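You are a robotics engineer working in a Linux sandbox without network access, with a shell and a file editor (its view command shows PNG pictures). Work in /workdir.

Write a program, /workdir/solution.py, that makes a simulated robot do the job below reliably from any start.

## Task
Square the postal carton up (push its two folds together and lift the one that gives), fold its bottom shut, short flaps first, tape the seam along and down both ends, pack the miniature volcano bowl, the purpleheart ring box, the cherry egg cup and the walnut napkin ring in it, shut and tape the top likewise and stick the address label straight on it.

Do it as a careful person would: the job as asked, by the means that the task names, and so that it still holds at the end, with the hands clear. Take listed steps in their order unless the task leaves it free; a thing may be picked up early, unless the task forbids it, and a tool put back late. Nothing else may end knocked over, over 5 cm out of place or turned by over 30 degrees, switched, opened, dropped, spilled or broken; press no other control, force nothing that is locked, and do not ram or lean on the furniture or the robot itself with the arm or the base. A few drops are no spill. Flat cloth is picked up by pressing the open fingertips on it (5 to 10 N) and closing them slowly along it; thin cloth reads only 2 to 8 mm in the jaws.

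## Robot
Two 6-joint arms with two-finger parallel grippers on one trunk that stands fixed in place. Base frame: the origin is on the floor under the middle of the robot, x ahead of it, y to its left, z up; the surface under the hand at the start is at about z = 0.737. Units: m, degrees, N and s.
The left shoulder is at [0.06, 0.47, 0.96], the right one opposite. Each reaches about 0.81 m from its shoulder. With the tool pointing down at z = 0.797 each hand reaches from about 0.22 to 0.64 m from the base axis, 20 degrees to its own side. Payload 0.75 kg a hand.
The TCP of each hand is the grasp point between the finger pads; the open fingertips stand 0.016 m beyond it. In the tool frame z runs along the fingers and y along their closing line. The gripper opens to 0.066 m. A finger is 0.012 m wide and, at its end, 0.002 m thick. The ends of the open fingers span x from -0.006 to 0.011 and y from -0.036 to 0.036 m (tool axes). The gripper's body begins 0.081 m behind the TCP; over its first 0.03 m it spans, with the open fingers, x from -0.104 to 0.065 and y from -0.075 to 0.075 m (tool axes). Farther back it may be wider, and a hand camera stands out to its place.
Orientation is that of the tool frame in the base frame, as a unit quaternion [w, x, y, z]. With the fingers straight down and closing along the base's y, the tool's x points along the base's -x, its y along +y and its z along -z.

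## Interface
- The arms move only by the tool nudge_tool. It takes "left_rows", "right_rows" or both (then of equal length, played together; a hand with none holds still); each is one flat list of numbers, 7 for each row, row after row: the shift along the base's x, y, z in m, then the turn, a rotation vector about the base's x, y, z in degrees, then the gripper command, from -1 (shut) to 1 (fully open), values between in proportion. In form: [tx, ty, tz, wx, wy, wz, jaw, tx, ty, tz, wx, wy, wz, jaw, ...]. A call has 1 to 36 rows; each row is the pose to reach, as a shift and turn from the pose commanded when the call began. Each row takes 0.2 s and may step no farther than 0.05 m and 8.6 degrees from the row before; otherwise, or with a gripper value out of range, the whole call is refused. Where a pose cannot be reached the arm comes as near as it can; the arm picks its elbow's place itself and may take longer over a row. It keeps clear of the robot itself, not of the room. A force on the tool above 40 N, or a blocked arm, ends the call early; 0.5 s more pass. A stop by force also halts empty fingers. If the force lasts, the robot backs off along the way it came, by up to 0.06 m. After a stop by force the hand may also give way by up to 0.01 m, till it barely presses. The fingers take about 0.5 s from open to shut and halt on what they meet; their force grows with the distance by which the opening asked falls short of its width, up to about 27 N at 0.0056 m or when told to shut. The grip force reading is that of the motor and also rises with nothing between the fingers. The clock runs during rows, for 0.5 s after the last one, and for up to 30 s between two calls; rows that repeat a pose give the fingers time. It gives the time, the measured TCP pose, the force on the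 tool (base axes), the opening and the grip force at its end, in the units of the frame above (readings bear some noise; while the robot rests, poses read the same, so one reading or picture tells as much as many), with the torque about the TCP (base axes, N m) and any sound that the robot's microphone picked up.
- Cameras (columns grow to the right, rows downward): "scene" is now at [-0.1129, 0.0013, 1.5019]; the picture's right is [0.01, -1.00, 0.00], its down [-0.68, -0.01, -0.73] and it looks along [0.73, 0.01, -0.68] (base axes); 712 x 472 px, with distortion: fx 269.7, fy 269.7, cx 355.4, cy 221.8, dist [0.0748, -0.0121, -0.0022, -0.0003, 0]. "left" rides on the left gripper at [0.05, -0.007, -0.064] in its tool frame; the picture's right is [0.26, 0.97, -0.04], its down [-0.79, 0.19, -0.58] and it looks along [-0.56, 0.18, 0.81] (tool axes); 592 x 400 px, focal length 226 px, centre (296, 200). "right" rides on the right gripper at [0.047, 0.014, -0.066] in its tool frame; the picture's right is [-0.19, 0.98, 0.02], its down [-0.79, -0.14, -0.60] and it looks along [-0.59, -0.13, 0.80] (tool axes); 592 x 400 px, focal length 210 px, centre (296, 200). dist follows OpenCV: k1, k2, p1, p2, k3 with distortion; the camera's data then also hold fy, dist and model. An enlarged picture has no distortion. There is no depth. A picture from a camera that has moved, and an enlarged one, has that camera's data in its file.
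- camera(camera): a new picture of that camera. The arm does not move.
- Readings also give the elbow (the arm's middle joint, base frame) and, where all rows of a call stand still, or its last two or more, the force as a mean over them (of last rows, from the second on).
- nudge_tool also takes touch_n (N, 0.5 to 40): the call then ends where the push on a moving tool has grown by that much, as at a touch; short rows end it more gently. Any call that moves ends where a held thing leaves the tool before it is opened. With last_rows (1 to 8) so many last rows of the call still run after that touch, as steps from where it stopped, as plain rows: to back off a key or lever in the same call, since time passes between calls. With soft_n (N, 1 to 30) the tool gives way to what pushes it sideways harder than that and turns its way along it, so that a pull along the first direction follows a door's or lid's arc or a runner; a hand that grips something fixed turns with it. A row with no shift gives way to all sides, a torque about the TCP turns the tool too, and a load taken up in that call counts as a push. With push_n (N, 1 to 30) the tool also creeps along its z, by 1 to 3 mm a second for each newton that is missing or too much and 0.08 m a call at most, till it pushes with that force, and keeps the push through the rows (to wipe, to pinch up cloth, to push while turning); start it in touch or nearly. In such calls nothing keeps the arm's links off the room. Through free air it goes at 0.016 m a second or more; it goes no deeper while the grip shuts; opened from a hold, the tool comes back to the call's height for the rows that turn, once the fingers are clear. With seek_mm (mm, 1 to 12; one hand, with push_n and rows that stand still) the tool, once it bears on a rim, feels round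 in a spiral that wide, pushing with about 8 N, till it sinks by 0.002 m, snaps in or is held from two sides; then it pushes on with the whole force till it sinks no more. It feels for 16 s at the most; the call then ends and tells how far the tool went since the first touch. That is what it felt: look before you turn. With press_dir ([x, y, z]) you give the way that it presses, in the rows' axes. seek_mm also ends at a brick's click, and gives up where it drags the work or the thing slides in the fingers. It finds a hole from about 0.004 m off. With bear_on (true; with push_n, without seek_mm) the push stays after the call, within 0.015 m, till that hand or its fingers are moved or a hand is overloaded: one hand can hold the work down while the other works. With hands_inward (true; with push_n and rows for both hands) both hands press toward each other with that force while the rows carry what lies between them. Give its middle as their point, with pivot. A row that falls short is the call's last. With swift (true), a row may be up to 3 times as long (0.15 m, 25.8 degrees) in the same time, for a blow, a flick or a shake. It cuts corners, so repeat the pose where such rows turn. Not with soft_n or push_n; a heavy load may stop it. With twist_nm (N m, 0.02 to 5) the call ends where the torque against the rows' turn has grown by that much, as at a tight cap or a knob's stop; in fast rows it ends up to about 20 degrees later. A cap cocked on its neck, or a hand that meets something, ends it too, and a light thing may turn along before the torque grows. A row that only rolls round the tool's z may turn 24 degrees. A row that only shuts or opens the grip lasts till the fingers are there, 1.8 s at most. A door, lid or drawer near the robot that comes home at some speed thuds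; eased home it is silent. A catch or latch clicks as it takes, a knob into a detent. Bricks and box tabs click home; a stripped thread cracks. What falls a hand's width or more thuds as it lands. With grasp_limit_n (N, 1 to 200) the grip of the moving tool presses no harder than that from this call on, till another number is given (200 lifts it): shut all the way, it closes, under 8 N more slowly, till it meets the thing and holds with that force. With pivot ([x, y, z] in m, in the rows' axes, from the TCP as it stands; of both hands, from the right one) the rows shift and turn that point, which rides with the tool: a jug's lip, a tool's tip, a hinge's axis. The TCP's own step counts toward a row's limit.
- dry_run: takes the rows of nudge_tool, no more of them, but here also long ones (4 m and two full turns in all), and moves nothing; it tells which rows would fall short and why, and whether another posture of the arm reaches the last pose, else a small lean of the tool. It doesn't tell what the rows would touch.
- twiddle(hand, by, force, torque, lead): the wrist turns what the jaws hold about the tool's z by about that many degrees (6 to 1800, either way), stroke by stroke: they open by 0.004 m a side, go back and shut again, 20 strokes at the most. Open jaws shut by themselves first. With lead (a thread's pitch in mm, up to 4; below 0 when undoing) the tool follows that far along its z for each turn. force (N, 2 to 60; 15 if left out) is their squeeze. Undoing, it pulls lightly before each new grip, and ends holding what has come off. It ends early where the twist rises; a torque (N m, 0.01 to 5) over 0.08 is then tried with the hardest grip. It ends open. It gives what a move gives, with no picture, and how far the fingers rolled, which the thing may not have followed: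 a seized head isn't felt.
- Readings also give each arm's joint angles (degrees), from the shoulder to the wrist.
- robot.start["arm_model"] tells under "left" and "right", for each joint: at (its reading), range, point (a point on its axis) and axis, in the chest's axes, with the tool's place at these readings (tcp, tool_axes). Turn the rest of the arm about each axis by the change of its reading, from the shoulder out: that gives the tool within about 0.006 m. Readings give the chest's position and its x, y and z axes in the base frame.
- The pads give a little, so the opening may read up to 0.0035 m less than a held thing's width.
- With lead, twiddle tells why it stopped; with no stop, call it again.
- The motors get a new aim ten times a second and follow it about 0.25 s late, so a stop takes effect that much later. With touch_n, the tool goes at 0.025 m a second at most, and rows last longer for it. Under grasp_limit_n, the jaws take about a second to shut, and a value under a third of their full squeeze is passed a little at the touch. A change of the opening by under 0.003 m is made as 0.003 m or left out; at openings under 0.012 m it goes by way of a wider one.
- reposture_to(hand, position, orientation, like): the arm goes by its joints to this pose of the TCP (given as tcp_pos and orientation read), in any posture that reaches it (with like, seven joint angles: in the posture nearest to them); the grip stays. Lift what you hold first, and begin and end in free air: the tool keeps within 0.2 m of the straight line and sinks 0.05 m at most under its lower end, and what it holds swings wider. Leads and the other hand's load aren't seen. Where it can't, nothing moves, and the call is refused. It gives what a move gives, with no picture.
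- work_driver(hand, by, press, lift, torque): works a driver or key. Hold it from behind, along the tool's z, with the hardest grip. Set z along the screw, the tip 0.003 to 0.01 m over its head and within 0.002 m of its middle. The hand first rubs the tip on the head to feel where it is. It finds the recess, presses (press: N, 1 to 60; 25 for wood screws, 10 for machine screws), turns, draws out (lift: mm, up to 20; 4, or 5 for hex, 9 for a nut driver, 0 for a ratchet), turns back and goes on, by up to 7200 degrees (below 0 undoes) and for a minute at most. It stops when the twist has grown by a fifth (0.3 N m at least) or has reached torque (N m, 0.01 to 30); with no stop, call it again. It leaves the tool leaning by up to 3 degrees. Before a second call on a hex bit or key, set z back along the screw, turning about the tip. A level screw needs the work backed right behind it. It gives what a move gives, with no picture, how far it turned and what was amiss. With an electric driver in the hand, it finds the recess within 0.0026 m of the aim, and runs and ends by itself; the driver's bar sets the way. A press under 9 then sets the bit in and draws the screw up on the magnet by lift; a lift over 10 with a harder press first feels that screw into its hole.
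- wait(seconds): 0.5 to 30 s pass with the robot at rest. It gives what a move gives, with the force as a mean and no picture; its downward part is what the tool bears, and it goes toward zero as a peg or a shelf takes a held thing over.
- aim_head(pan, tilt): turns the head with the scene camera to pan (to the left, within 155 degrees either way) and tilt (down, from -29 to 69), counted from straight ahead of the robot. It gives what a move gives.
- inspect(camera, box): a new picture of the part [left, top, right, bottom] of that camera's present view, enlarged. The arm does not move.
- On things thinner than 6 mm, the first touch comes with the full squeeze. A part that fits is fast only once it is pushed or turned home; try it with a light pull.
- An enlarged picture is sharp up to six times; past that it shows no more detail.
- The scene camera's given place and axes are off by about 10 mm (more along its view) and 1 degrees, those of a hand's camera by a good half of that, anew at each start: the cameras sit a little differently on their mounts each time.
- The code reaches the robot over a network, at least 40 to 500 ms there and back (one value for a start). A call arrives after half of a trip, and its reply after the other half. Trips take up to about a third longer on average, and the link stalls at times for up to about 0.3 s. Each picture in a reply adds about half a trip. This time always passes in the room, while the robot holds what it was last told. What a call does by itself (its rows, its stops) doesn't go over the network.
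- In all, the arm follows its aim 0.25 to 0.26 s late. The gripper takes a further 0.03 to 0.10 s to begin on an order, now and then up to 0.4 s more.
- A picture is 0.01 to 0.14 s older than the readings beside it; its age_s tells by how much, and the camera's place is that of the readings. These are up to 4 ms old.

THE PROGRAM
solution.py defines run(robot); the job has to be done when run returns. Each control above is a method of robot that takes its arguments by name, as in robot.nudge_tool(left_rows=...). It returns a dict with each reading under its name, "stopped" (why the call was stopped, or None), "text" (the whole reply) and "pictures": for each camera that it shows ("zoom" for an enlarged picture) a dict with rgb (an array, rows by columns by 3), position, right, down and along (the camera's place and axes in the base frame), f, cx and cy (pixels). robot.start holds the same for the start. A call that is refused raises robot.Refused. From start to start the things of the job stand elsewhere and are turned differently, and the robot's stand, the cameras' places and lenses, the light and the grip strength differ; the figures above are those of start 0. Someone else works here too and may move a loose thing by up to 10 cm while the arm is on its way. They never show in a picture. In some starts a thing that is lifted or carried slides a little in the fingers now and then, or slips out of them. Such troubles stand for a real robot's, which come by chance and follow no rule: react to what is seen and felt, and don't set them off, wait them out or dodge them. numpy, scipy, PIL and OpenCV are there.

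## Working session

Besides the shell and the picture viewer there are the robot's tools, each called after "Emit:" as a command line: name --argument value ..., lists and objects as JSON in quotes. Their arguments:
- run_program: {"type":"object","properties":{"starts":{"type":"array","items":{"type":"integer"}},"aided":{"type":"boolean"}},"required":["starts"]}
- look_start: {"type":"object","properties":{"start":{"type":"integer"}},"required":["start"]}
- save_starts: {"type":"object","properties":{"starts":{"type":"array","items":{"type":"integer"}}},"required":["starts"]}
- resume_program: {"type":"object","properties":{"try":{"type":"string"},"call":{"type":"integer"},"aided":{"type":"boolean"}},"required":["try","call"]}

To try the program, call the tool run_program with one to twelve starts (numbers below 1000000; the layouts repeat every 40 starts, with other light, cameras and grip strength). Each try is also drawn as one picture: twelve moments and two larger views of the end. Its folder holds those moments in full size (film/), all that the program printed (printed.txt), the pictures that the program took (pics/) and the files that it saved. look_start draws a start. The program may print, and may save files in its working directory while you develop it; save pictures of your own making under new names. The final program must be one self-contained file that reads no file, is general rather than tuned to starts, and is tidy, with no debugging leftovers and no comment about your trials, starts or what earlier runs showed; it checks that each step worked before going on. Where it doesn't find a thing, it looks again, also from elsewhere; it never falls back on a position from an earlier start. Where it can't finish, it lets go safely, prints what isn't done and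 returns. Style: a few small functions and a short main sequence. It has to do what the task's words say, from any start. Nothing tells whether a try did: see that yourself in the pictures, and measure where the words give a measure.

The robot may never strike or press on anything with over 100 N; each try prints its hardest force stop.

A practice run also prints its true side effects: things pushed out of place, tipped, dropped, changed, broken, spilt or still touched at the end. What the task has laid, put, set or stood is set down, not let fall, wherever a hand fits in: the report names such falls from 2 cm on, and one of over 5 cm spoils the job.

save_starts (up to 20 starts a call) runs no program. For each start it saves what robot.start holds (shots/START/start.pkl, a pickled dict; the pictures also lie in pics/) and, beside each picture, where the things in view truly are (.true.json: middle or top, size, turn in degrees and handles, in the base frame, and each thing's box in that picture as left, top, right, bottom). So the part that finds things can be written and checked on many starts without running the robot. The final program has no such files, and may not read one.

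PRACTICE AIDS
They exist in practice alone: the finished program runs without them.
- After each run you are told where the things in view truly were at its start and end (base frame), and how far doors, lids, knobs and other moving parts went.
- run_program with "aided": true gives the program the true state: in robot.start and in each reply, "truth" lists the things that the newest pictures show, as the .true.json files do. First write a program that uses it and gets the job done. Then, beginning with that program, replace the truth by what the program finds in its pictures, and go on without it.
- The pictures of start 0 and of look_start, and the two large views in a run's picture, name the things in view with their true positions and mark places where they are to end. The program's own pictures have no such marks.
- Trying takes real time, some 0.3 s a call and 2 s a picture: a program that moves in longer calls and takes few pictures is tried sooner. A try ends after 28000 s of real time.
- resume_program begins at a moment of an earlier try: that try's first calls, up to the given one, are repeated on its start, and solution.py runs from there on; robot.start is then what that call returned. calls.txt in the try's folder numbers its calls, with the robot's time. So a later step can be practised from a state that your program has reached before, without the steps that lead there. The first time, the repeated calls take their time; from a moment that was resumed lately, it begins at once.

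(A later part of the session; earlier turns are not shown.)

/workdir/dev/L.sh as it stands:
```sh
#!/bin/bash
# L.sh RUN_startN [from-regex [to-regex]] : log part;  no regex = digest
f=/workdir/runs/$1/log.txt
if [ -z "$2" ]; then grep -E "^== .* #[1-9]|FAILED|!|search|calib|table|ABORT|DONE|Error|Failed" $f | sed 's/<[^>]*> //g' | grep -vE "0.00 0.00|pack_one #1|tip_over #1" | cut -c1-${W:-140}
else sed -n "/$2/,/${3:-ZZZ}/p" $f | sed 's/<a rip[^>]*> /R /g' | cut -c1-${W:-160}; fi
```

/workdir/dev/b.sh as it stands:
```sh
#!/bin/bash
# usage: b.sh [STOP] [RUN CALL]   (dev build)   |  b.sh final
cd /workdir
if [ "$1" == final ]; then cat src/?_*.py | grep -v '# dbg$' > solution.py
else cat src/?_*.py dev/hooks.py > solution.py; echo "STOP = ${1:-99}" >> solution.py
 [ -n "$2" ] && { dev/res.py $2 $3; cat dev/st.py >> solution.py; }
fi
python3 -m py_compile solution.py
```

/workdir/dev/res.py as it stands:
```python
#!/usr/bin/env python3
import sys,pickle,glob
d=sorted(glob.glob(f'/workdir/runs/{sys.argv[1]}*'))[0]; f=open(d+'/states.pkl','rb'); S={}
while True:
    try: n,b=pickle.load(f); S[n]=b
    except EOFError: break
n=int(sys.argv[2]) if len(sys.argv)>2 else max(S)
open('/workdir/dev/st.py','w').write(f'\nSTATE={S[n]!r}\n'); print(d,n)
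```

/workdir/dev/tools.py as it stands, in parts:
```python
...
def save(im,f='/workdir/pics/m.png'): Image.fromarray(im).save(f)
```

View /workdir/pics/m2.png

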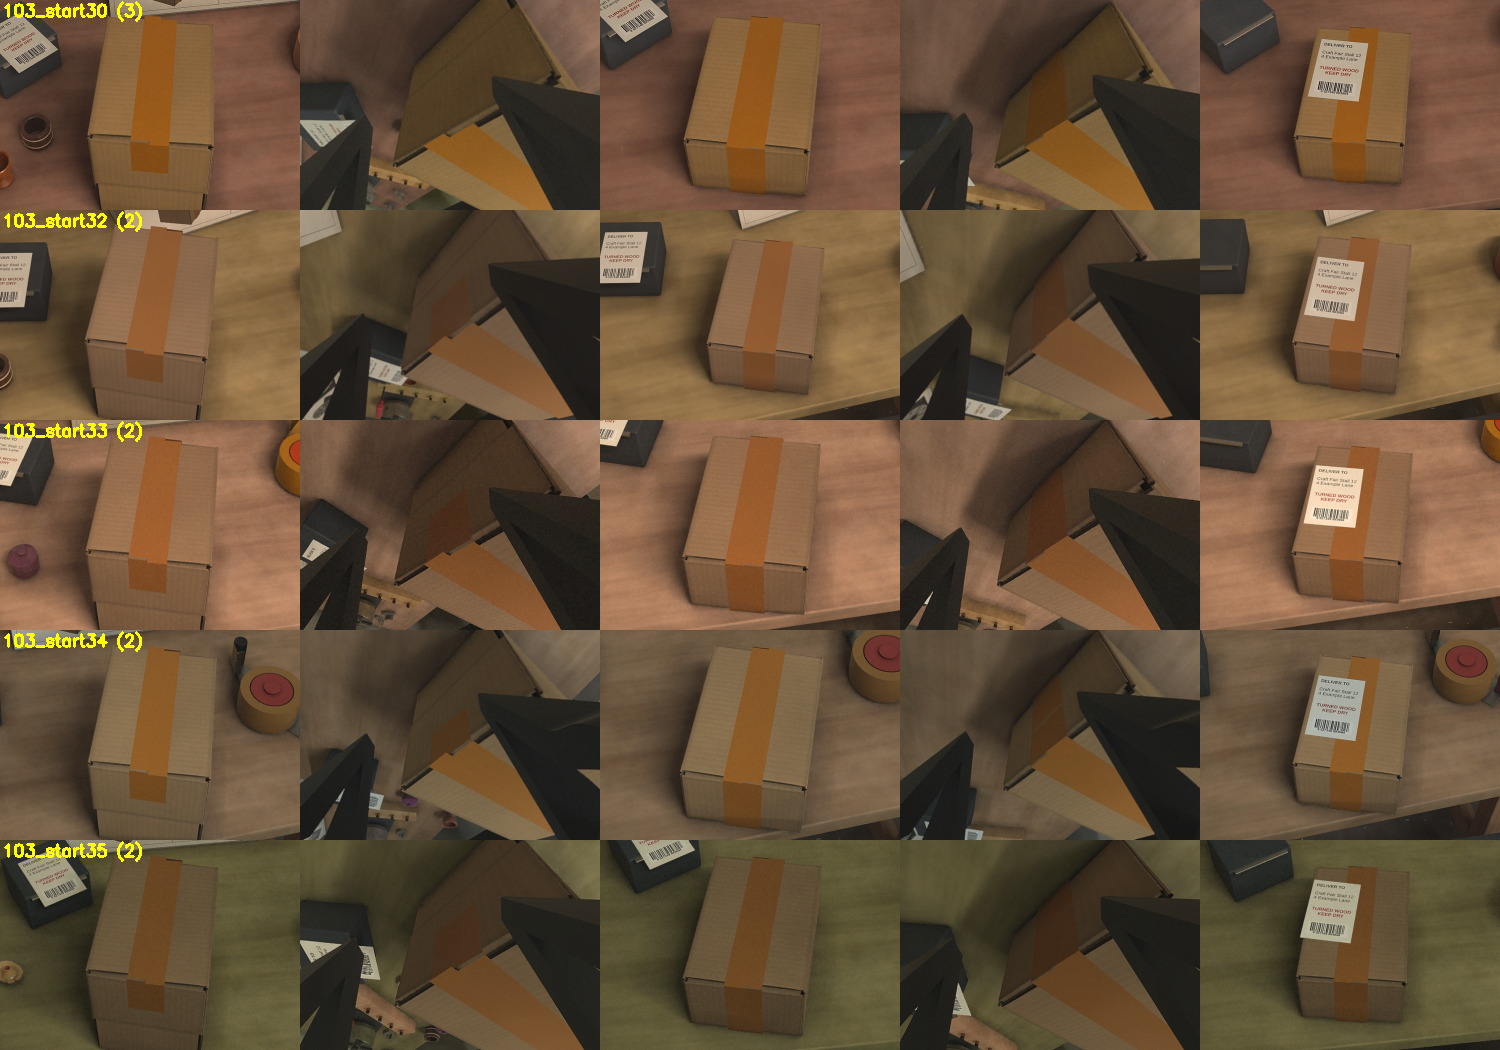

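View /workdir/pics/m.png

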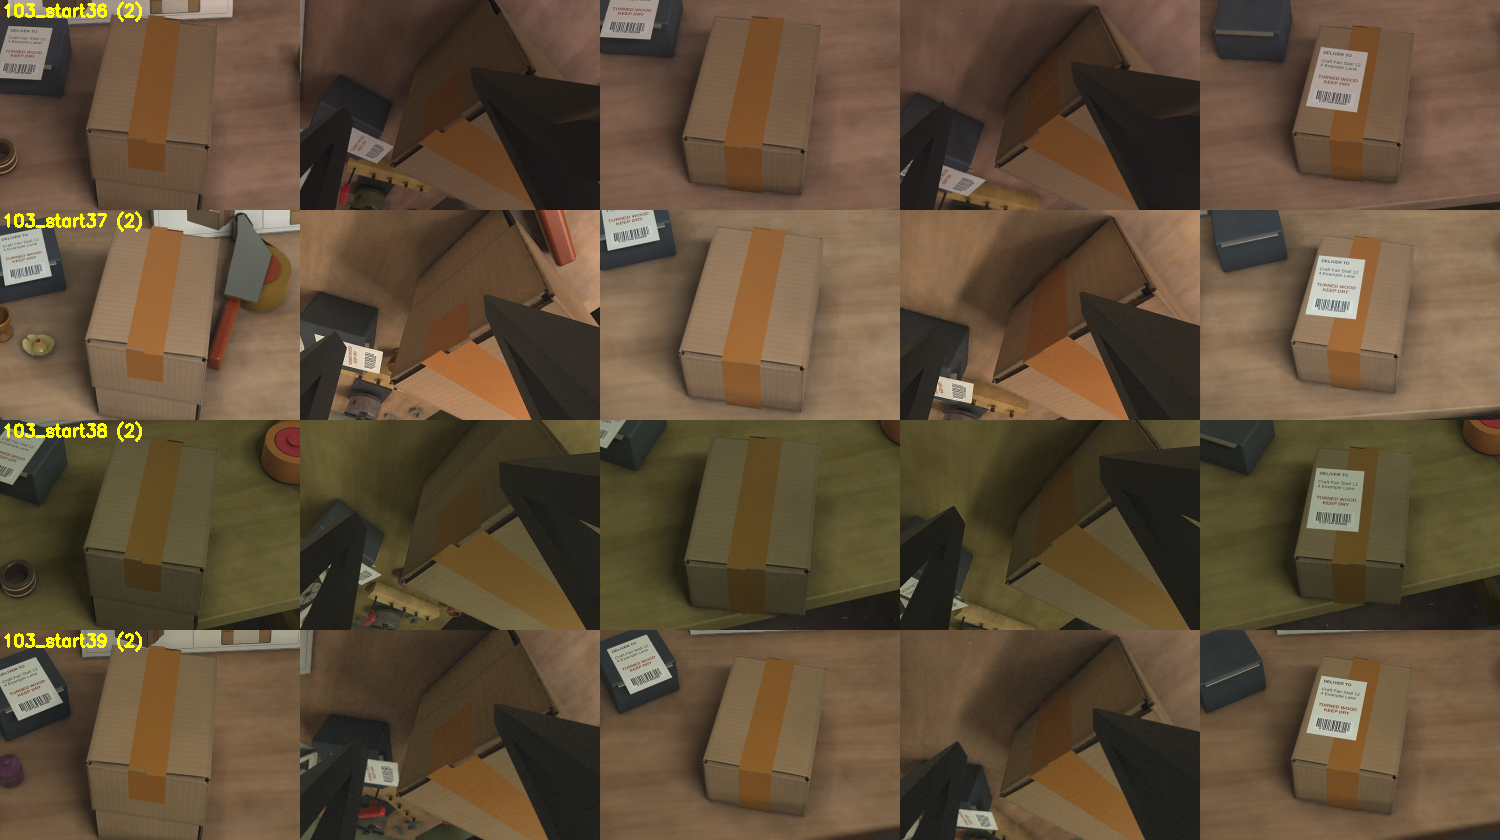

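```bash
cd /workdir && awk '$2>425 && $2<660' runs/103_start31/calls.txt | cut -c1-100 | awk '{printf "%s:%s:%s ", $1,$2,substr($4,1,4)} END{print ""}'; head -c 400 runs/103_start31/pics/$(ls runs/103_start31/pics | grep json | tail -1); ls runs/103_start31/pics | grep png | tail -45 | tr '\n' ' '
```

```text
246:425.6:repo 247:427.2:wait 248:428.4:nudg 249:430.6:nudg 250:432.2:wait 251:433.4:nudg 252:436.2:nudg 253:440.4:nudg 254:440.4:insp 255:447.2:nudg 256:447.2:insp 257:452.2:nudg 258:452.3:insp 259:455.5:insp 260:460.9:nudg 261:461.9:nudg 262:463.2:nudg 263:464.7:nudg 264:471.5:nudg 265:473.3:nudg 266:474.7:nudg 267:476.7:nudg 268:476.7:insp 269:477.7:insp 270:484.7:insp 271:488.0:nudg 272:488.0:came 273:488.1:insp 274:490.4:nudg 275:497.2:insp 276:502.6:nudg 277:503.4:repo 278:504.4:nudg 279:504.5:insp 280:509.6:nudg 281:509.7:insp 282:512.3:insp 283:518.2:nudg 284:519.0:repo 285:520.0:nudg 286:520.9:nudg 287:521.6:repo 288:522.4:repo 289:524.0:wait 290:525.2:nudg 291:526.8:nudg 292:528.4:wait 293:529.5:nudg 294:531.1:nudg 295:535.7:nudg 296:535.8:insp 297:541.9:nudg 298:542.6:repo 299:543.4:repo 300:545.0:wait 301:546.2:nudg 302:547.8:nudg 303:549.3:wait 304:550.5:nudg 305:552.1:nudg 306:556.9:nudg 307:557.0:insp 308:557.7:insp 309:560.5:insp 310:566.2:nudg 311:566.2:insp 312:567.8:nudg 313:569.2:nudg 314:570.5:nudg 315:572.1:wait 316:573.3:nudg 317:574.9:nudg 318:576.4:wait 319:577.6:nudg 320:580.2:nudg 321:584.8:nudg 322:584.9:insp 323:590.5:nudg 324:590.6:insp 325:596.0:nudg 326:596.0:insp 327:598.8:insp 328:604.5:nudg 329:605.5:nudg 330:606.9:nudg 331:608.3:nudg 332:609.8:wait 333:611.0:nudg 334:612.6:nudg 335:614.1:wait 336:615.3:nudg 337:617.7:nudg 338:622.1:nudg 339:622.2:insp 340:627.8:nudg 341:627.9:insp 342:629.5:nudg 343:630.8:nudg 344:632.2:nudg 345:633.8:wait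 346:635.0:nudg 347:636.5:nudg 348:638.1:wait 349:639.3:nudg 350:641.7:nudg 351:646.1:nudg 352:646.2:insp 353:648.5:wait 354:649.6:nudg 355:651.2:nudg 356:652.8:wait 357:654.0:nudg 358:655.5:nudg 
{"position": [-0.1239, -0.0147, 1.4875], "right": [-0.1743, -0.9847, 0.0], "down": [-0.7765, 0.1375, -0.6149], "along": [0.6055, -0.1072, -0.7886], "f": 808.5, "cx": 294.0, "cy": 300.6, "age_s": 0.09}178_zoom.png 183_zoom.png 186_zoom.png 187_zoom.png 202_zoom.png 203_zoom.png 204_zoom.png 208_zoom.png 219_zoom.png 221_zoom.png 227_zoom.png 228_zoom.png 229_zoom.png 231_zoom.png 237_zoom.png 238_zoom.png 239_zoom.png 241_zoom.png 247_zoom.png 249_zoom.png 291_zoom.png 293_zoom.png 295_zoom.png 296_zoom.png 306_zoom.png 307_zoom.png 308_zoom.png 311_right.png 312_zoom.png 314_zoom.png 318_zoom.png 320_zoom.png 321_zoom.png 336_zoom.png 348_zoom.png 349_zoom.png 350_zoom.png 352_zoom.png 364_zoom.png 366_zoom.png 368_zoom.png 369_zoom.png 382_zoom.png 384_zoom.png 396_zoom.png 
```

```bash
cd /workdir/dev && cat > pp.py <<'E'
# pp.py RUN picno... -> pics/m.png (any build)
import sys,glob,cv2,numpy as np
from PIL import Image
run=sys.argv[1]; N=sys.argv[2:]; c=2 if len(N)<=4 else 3 if len(N)<=9 else 4; w=1320//c; h=w*2//3
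ims=[cv2.putText(cv2.resize(np.array(Image.open(glob.glob(f'/workdir/runs/{run}/pics/{int(n):03d}_*.png')[0]).convert('RGB')),(w,h),interpolation=cv2.INTER_AREA),n,(2,16),0,.55,(255,255,0),2) for n in N]
ims+=[0*ims[0]]*(-len(ims)%c)
Image.fromarray(np.vstack([np.hstack(ims[i:i+c]) for i in range(0,len(ims),c)])).save('/workdir/pics/m.png')
E
python3 pp.py 103_start31 291 293 295 306 307 314 320 336 348
```

```text
(no output)
```

View /workdir/pics/m.png

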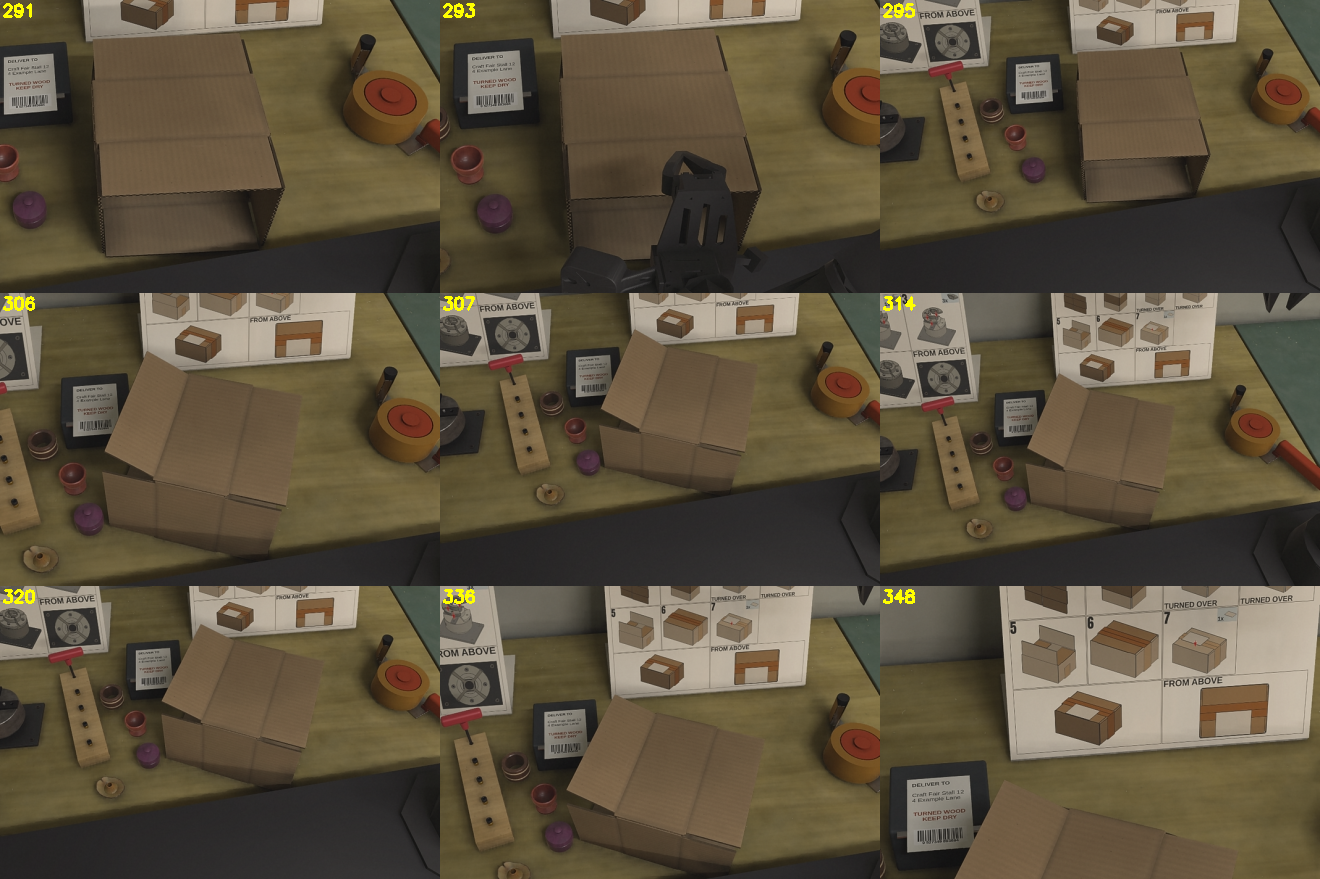

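```bash
cd /workdir && dev/b.sh 2 && grep -h -E " (pinch|hang):" runs/10[01]_start*/log.txt | grep -v "tip" | cut -c1-120 | head -50; grep -h "stand ease" runs/10[01]_start*/log.txt | tr '\n' ' '
```

```text
  241 pinch: 355 -63 735 yaw -87 tilt 2 a 93 bb-12 | r 2 -2 -3 F -0 0 -2 g 4
  243 hang: 435 -62 859 yaw 162 tilt 86 a 80 bb-4 | r -1 -4 2 F 2 1 2 g 3
  196 pinch: 363 -159 744 yaw -86 tilt 2 a 92 bb-12 | r 1 -1 -1 F -1 0 -2 g 4
  198 hang: 427 -56 867 yaw 162 tilt 88 a 86 bb-2 | r 0 -3 -3 F 2 1 2 g 2
  238 pinch: 374 -131 745 yaw -99 tilt 2 a 92 bb-9 | r 1 1 -0 F 0 4 -3 g 3
  240 hang: 439 -69 869 yaw 161 tilt 86 a 78 bb-4 | r 1 -2 2 F -1 -1 3 g 2
  206 pinch: 408 -150 739 yaw -86 tilt 2 a 92 bb-9 | r 1 0 1 F -1 3 -3 g 3
  208 hang: 424 -56 861 yaw 162 tilt 86 a 85 bb-4 | r 2 -3 1 F -0 0 3 g 2
  214 pinch: 367 -113 743 yaw -85 tilt 3 a 93 bb-12 | r 2 2 -0 F 1 -0 -2 g 3
  216 hang: 449 -67 866 yaw 162 tilt 86 a 77 bb-4 | r 1 -1 0 F 0 0 3 g 2
  199 pinch: 373 -179 750 yaw -84 tilt 1 a 93 bb-10 | r 1 -1 -1 F 1 3 -3 g 3
  201 hang: 415 -54 874 yaw 162 tilt 85 a 88 bb-4 | r 3 -0 2 F 1 1 3 g 2
  221 pinch: 369 -103 744 yaw -96 tilt 3 a 92 bb-11 | r -0 1 1 F 0 5 -1 g 3
  223 hang: 449 -65 866 yaw 162 tilt 87 a 77 bb-3 | r 0 -1 2 F 1 -0 3 g 2
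  221 pinch: 373 -123 748 yaw -89 tilt 2 a 92 bb-8 | r 3 0 -3 F -0 -2 -4 g 3
  223 hang: 447 -60 873 yaw 162 tilt 86 a 78 bb-4 | r 1 1 1 F -0 0 1 g 2
  261 pinch: 363 -91 743 yaw -90 tilt 2 a 92 bb-12 | r 0 -0 0 F 0 1 -1 g 3
  263 hang: 444 -63 866 yaw 163 tilt 87 a 77 bb-2 | r 1 -1 -1 F 0 0 3 g 2
  261 pinch: 382 -32 745 yaw -87 tilt 3 a 92 bb-10 | r 2 1 2 F -1 2 -1 g 4
  263 hang: 447 -64 867 yaw 162 tilt 87 a 77  | r 3 -4 -1 F 0 0 2 g 3
  262 pinch: 352 -80 745 yaw -73 tilt 2 a 92 bb-10 | r 1 1 -1 F -0 0 -3 g 3
  264 hang: 434 -59 869 yaw 161 tilt 86 a 81 bb-5 | r -1 -0 2 F -1 -1 2 g 2
  280 pinch: 394 -112 749 yaw -91 tilt 1 a 92 bb-10 | r 2 -2 -2 F -0 0 -2 g 3
  282 hang: 442 -67 873 yaw 162 tilt 86 a 77 bb-3 | r -2 -3 -3 F 1 1 1 g 2
  220 pinch: 379 -108 749 yaw -94 tilt 1 a 92 bb-7 | r 3 -1 -5 F 0 3 -2 g 3
  222 hang: 443 -71 873 yaw 161 tilt 86 a 77 bb-2 | r 1 -2 -1 F 2 1 1 g 2
  216 pinch: 360 -32 752 yaw -79 tilt 2 a 92 bb-9 | r 2 3 1 F -0 -1 -2 g 3
  218 hang: 443 -65 880 yaw 162 tilt 86 a 77 bb-4 | r 4 1 2 F 0 1 2 g 2
  224 pinch: 373 -182 744 yaw -91 tilt 1 a 92 bb-8 | r 1 -0 -4 F 0 3 -3 g 3
  226 hang: 415 -50 870 yaw 161 tilt 86 a 87 bb-3 | r 0 0 2 F 1 1 3 g 2
  272 pinch: 354 -94 742 yaw -79 tilt 2 a 92 bb-12 | r 4 1 2 F -0 -0 -3 g 3
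  274 hang: 444 -69 865 yaw 163 tilt 85 a 78 bb-6 | r 3 -3 2 F 0 0 3 g 2
  236 pinch: 386 -46 747 yaw -84 tilt 3 a 78 bb-12 | r 2 -1 1 F 0 -0 -2 g 3
  238 hang: 441 -70 870 yaw 163 tilt 88 a 70  | r -0 -2 -1 F 0 0 2 g 2
  278 pinch: 391 -159 746 yaw -84 tilt 2 a 92 bb-8 | r 0 1 -0 F 0 1 -2 g 3
  280 hang: 431 -61 869 yaw 162 tilt 87 a 82 bb-3 | r 1 -2 -0 F 1 -0 3 g 2
  252 pinch: 382 -17 736 yaw -85 tilt 2 a 92 bb-11 | r -0 3 0 F 0 2 -2 g 4
  254 hang: 439 -63 859 yaw 162 tilt 87 a 77 bb-2 | r 0 1 1 F 0 2 1 g 2
  298 pinch: 352 -74 746 yaw -95 tilt 2 a 93 bb-9 | r 1 0 0 F -0 4 -2 g 3
  300 hang: 431 -66 870 yaw 162 tilt 87 a 78 bb-3 | r 0 -1 -1 F -1 -0 2 g 2
  202 pinch: 417 -92 737 yaw -89 tilt 1 a 92 bb-8 | r -1 -1 -3 F -1 -1 -2 g 3
  204 hang: 442 -67 860 yaw 162 tilt 86 a 77 bb-3 | r -0 -0 1 F 0 0 1 g 3
  208 pinch: 364 -127 751 yaw -96 tilt 1 a 92 bb-7 tl5 | r 0 -1 -2 F 0 3 -2 g 2
  210 hang: 442 -66 874 yaw 163 tilt 85 a 78 bb-6 | r 2 -2 1 F 1 -0 3 g 2
  stand ease 1.0   stand ease 1.0   stand ease 1.0   stand ease 1.0   stand ease 1.0   stand ease 1.0   stand ease 1.0   stand ease 0.81   stand ease 1.0   stand ease 1.0   stand ease 0.95   stand ease 1.0   stand ease 1.0   stand ease 1.0   stand ease 0.93   stand ease 1.0   stand ease 1.0   stand ease 1.0   stand ease 1.0   stand ease 1.0   stand ease 1.0   stand ease 1.0 
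```

Emit:
run_program --starts '[31,71]' --aided true

```text
start 31: the program ran to its end; ended at 433 s after 266 calls; force stops 1, the hardest at 43 N; side effects: none; picture: runs/104_start31/film.png
truly, at the start (base frame, m): postal carton middle [0.377, -0.206, 0.735], turned -94.0 degrees; miniature volcano bowl middle [0.301, 0.038, 0.744], turned -71.0 degrees; postal carton inside top [0.332, -0.203, 0.811], turned -94.0 degrees; purpleheart ring box middle [0.28, -0.045, 0.753], turned -91.0 degrees; cherry egg cup middle [0.411, 0.037, 0.752], turned -131.0 degrees; walnut napkin ring middle [0.345, -0.028, 0.748], turned -82.0 degrees; address label middle [0.512, -0.016, 0.808], turned -94.0 degrees; postal carton back top flap middle [0.454, -0.362, 0.744], turned to 0.0 degrees (shut 90.0, open 0.0); postal carton back wall middle [0.366, -0.356, 0.744], turned to 178.0 degrees (shut 90.0, open 0.0); jaw screw middle [0.37, 0.13, 0.767], turned -170.0 degrees; jaw screw middle [0.416, 0.138, 0.767], turned -170.0 degrees; postal carton back bottom flap middle [0.277, -0.349, 0.744], turned to 0.0 degrees (shut 90.0, open 0.0); jaw screw middle [0.461, 0.146, 0.767], turned -170.0 degrees; postal carton front top flap middle [0.466, -0.213, 0.735], turned to 0.0 degrees (shut 90.0, open 0.0); label feeder middle [0.538, -0.018, 0.77], turned -94.0 degrees; red tape gun middle [0.376, -0.565, 0.762], turned 20.0 degrees
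truly, at the end (base frame, m): postal carton middle [0.392, -0.079, 0.859], turned 160.0 degrees; miniature volcano bowl middle [0.279, 0.095, 0.744], turned -114.0 degrees; postal carton inside top [0.367, -0.151, 0.904], turned 160.0 degrees; purpleheart ring box middle [0.336, 0.002, 0.753], turned -79.0 degrees; cherry egg cup middle [0.411, 0.037, 0.752], turned -131.0 degrees; walnut napkin ring middle [0.499, 0.09, 0.748], turned -42.0 degrees; address label middle [0.512, -0.016, 0.808], turned -94.0 degrees; postal carton back bottom flap middle [0.342, -0.234, 0.947], turned to -14.7 degrees (shut 90.0, open 0.0); dovetail jaw middle [0.323, 0.475, 0.746], turned 87.0 degrees; dovetail jaw middle [0.367, 0.42, 0.746], turned -13.0 degrees; postal carton left bottom flap middle [0.469, -0.188, 0.944], turned to 0.4 degrees (shut 90.0, open 0.0); dovetail jaw middle [0.454, 0.52, 0.746], turned 110.0 degrees; postal carton back wall middle [0.345, -0.225, 0.859], turned to 88.4 degrees (shut 90.0, open 0.0); red tape gun middle [0.376, -0.565, 0.762], turned 20.0 degrees; postal carton left wall middle [0.469, -0.188, 0.859], turned to 91.6 degrees (shut 90.0, open 0.0); dovetail jaw middle [0.556, 0.459, 0.746], turned 57.0 degrees
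truly, parts that move: postal carton back top flap turns from 90 (shut) to 0 (open) degrees: 0 at the start, -15.6 to 0 on the way, -2.5 at the end; postal carton back wall turns from 90 (shut) to 0 (open) degrees: 178 at the start, 45 to 178 on the way, 88.4 at the end; postal carton back bottom flap turns from 90 (shut) to 0 (open) degrees: 0 at the start, -14.7 to 0 on the way, -14.7 at the end; postal carton front top flap turns from 90 (shut) to 0 (open) degrees: 0 at the start, 0 to 0.5 on the way, 0.5 at the end; postal carton left top flap turns from 90 (shut) to 0 (open) degrees: 0 at the start, 0 to 8.1 on the way, 8 at the end; postal carton left wall turns from 90 (shut) to 0 (open) degrees: 2 at the start, 2 to 135 on the way, 91.6 at the end; postal carton left bottom flap turns from 90 (shut) to 0 (open) degrees: 0 at the start, 0 to 0.4 on the way, 0.4 at the end; postal carton front bottom flap turns from 90 (shut) to 0 (open) degrees: 0 at the start, 0 to 1.4 on the way, 1.1 at the end

start 71: the program ran to its end; ended at 582 s after 280 calls; force stops 1, the hardest at 43 N; side effects: none; picture: runs/104_start71/film.png
truly, at the start (base frame, m): postal carton middle [0.377, -0.206, 0.735], turned -94.0 degrees; miniature volcano bowl middle [0.301, 0.038, 0.744], turned -71.0 degrees; postal carton inside top [0.332, -0.203, 0.811], turned -94.0 degrees; purpleheart ring box middle [0.28, -0.045, 0.753], turned -91.0 degrees; cherry egg cup middle [0.411, 0.037, 0.752], turned -131.0 degrees; walnut napkin ring middle [0.345, -0.028, 0.748], turned -82.0 degrees; address label middle [0.512, -0.016, 0.808], turned -94.0 degrees; postal carton back top flap middle [0.454, -0.362, 0.744], turned to 0.0 degrees (shut 90.0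, open 0.0); postal carton back wall middle [0.366, -0.356, 0.744], turned to 178.0 degrees (shut 90.0, open 0.0); jaw screw middle [0.37, 0.13, 0.767], turned -170.0 degrees; postal carton front top flap middle [0.466, -0.213, 0.735], turned to 0.0 degrees (shut 90.0, open 0.0); postal carton back bottom flap middle [0.277, -0.349, 0.744], turned to 0.0 degrees (shut 90.0, open 0.0); red tape gun middle [0.376, -0.565, 0.762], turned 20.0 degrees; jaw screw middle [0.416, 0.138, 0.767], turned -170.0 degrees; postal carton left top flap middle [0.464, -0.182, 0.741], turned to 0.0 degrees (shut 90.0, open 0.0); postal carton left wall middle [0.379, -0.176, 0.741], turned to 2.0 degrees (shut 90.0, open 0.0)
truly, at the end (base frame, m): postal carton middle [0.412, -0.082, 0.859], turned 160.0 degrees; miniature volcano bowl middle [0.297, 0.11, 0.744], turned -113.0 degrees; postal carton inside top [0.386, -0.155, 0.904], turned 160.0 degrees; purpleheart ring box middle [0.335, 0.005, 0.753], turned -91.0 degrees; cherry egg cup middle [0.411, 0.037, 0.752], turned -131.0 degrees; walnut napkin ring middle [0.5, 0.094, 0.748], turned -1.0 degrees; address label middle [0.512, -0.016, 0.808], turned -94.0 degrees; postal carton back bottom flap middle [0.351, -0.228, 0.948], turned to -6.7 degrees (shut 90.0, open 0.0); dovetail jaw middle [0.323, 0.475, 0.746], turned 87.0 degrees; dovetail jaw middle [0.367, 0.42, 0.746], turned -13.0 degrees; postal carton left bottom flap middle [0.482, -0.19, 0.944], turned to 0.0 degrees (shut 90.0, open 0.0); dovetail jaw middle [0.454, 0.52, 0.746], turned 110.0 degrees; postal carton back wall middle [0.352, -0.224, 0.859], turned to 93.2 degrees (shut 90.0, open 0.0); red tape gun middle [0.376, -0.565, 0.762], turned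 20.0 degrees; postal carton left wall middle [0.482, -0.19, 0.859], turned to 86.8 degrees (shut 90.0, open 0.0); dovetail jaw middle [0.556, 0.459, 0.746], turned 57.0 degrees
truly, parts that move: postal carton back top flap turns from 90 (shut) to 0 (open) degrees: 0 at the start, -13.2 to 0 on the way, -3 at the end; postal carton back wall turns from 90 (shut) to 0 (open) degrees: 178 at the start, 45 to 178 on the way, 93.2 at the end; postal carton front top flap turns from 90 (shut) to 0 (open) degrees: 0 at the start, 0 to 0.2 on the way, 0.2 at the end; postal carton back bottom flap turns from 90 (shut) to 0 (open) degrees: 0 at the start, -11.6 to 0 on the way, -6.7 at the end; postal carton left top flap turns from 90 (shut) to 0 (open) degrees: 0 at the start, 0 to 8.1 on the way, 7.9 at the end; postal carton left wall turns from 90 (shut) to 0 (open) degrees: 2 at the start, 2 to 135 on the way, 86.8 at the end; postal carton left bottom flap turns from 90 (shut) to 0 (open) degrees: 0 at the start, 0 to 0 on the way, 0 at the end; postal carton front bottom flap turns from 90 (shut) to 0 (open) degrees: 0 at the start, 0 to 2.4 on the way, 1.1 at the end
```

```bash
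cd /workdir && diff -rq src dev/src_103; dev/L.sh 104_start31 | head -120
```

```text
calib 43 0.44 1.8 | 15 -5 -9 13 -0 9 | 6 0 -0 1 -29 3 14 0 0 0 | 12 -0 -0 2 -19 -16 -4 -2 1 1
table edge 223 -0
table e 1.2
  search volcano bowl 0.28 0.62
  !! no better spot ring box
  !! no better spot ring box
  ! 239 stopped in row 17 (right hand): the force on the tool passed its limit at 43 N (the readings are from after the stop)
  242 FAILED a move was cut short @1098: 369 -215 735 yaw -95 tilt 1 a 135 tb-14 | l 1 -0 1 F -4 1 -1 g 66 | r -1 -1 0 F -2 -2 2 g 66
  search carton 0.35 0.58
DONE
```

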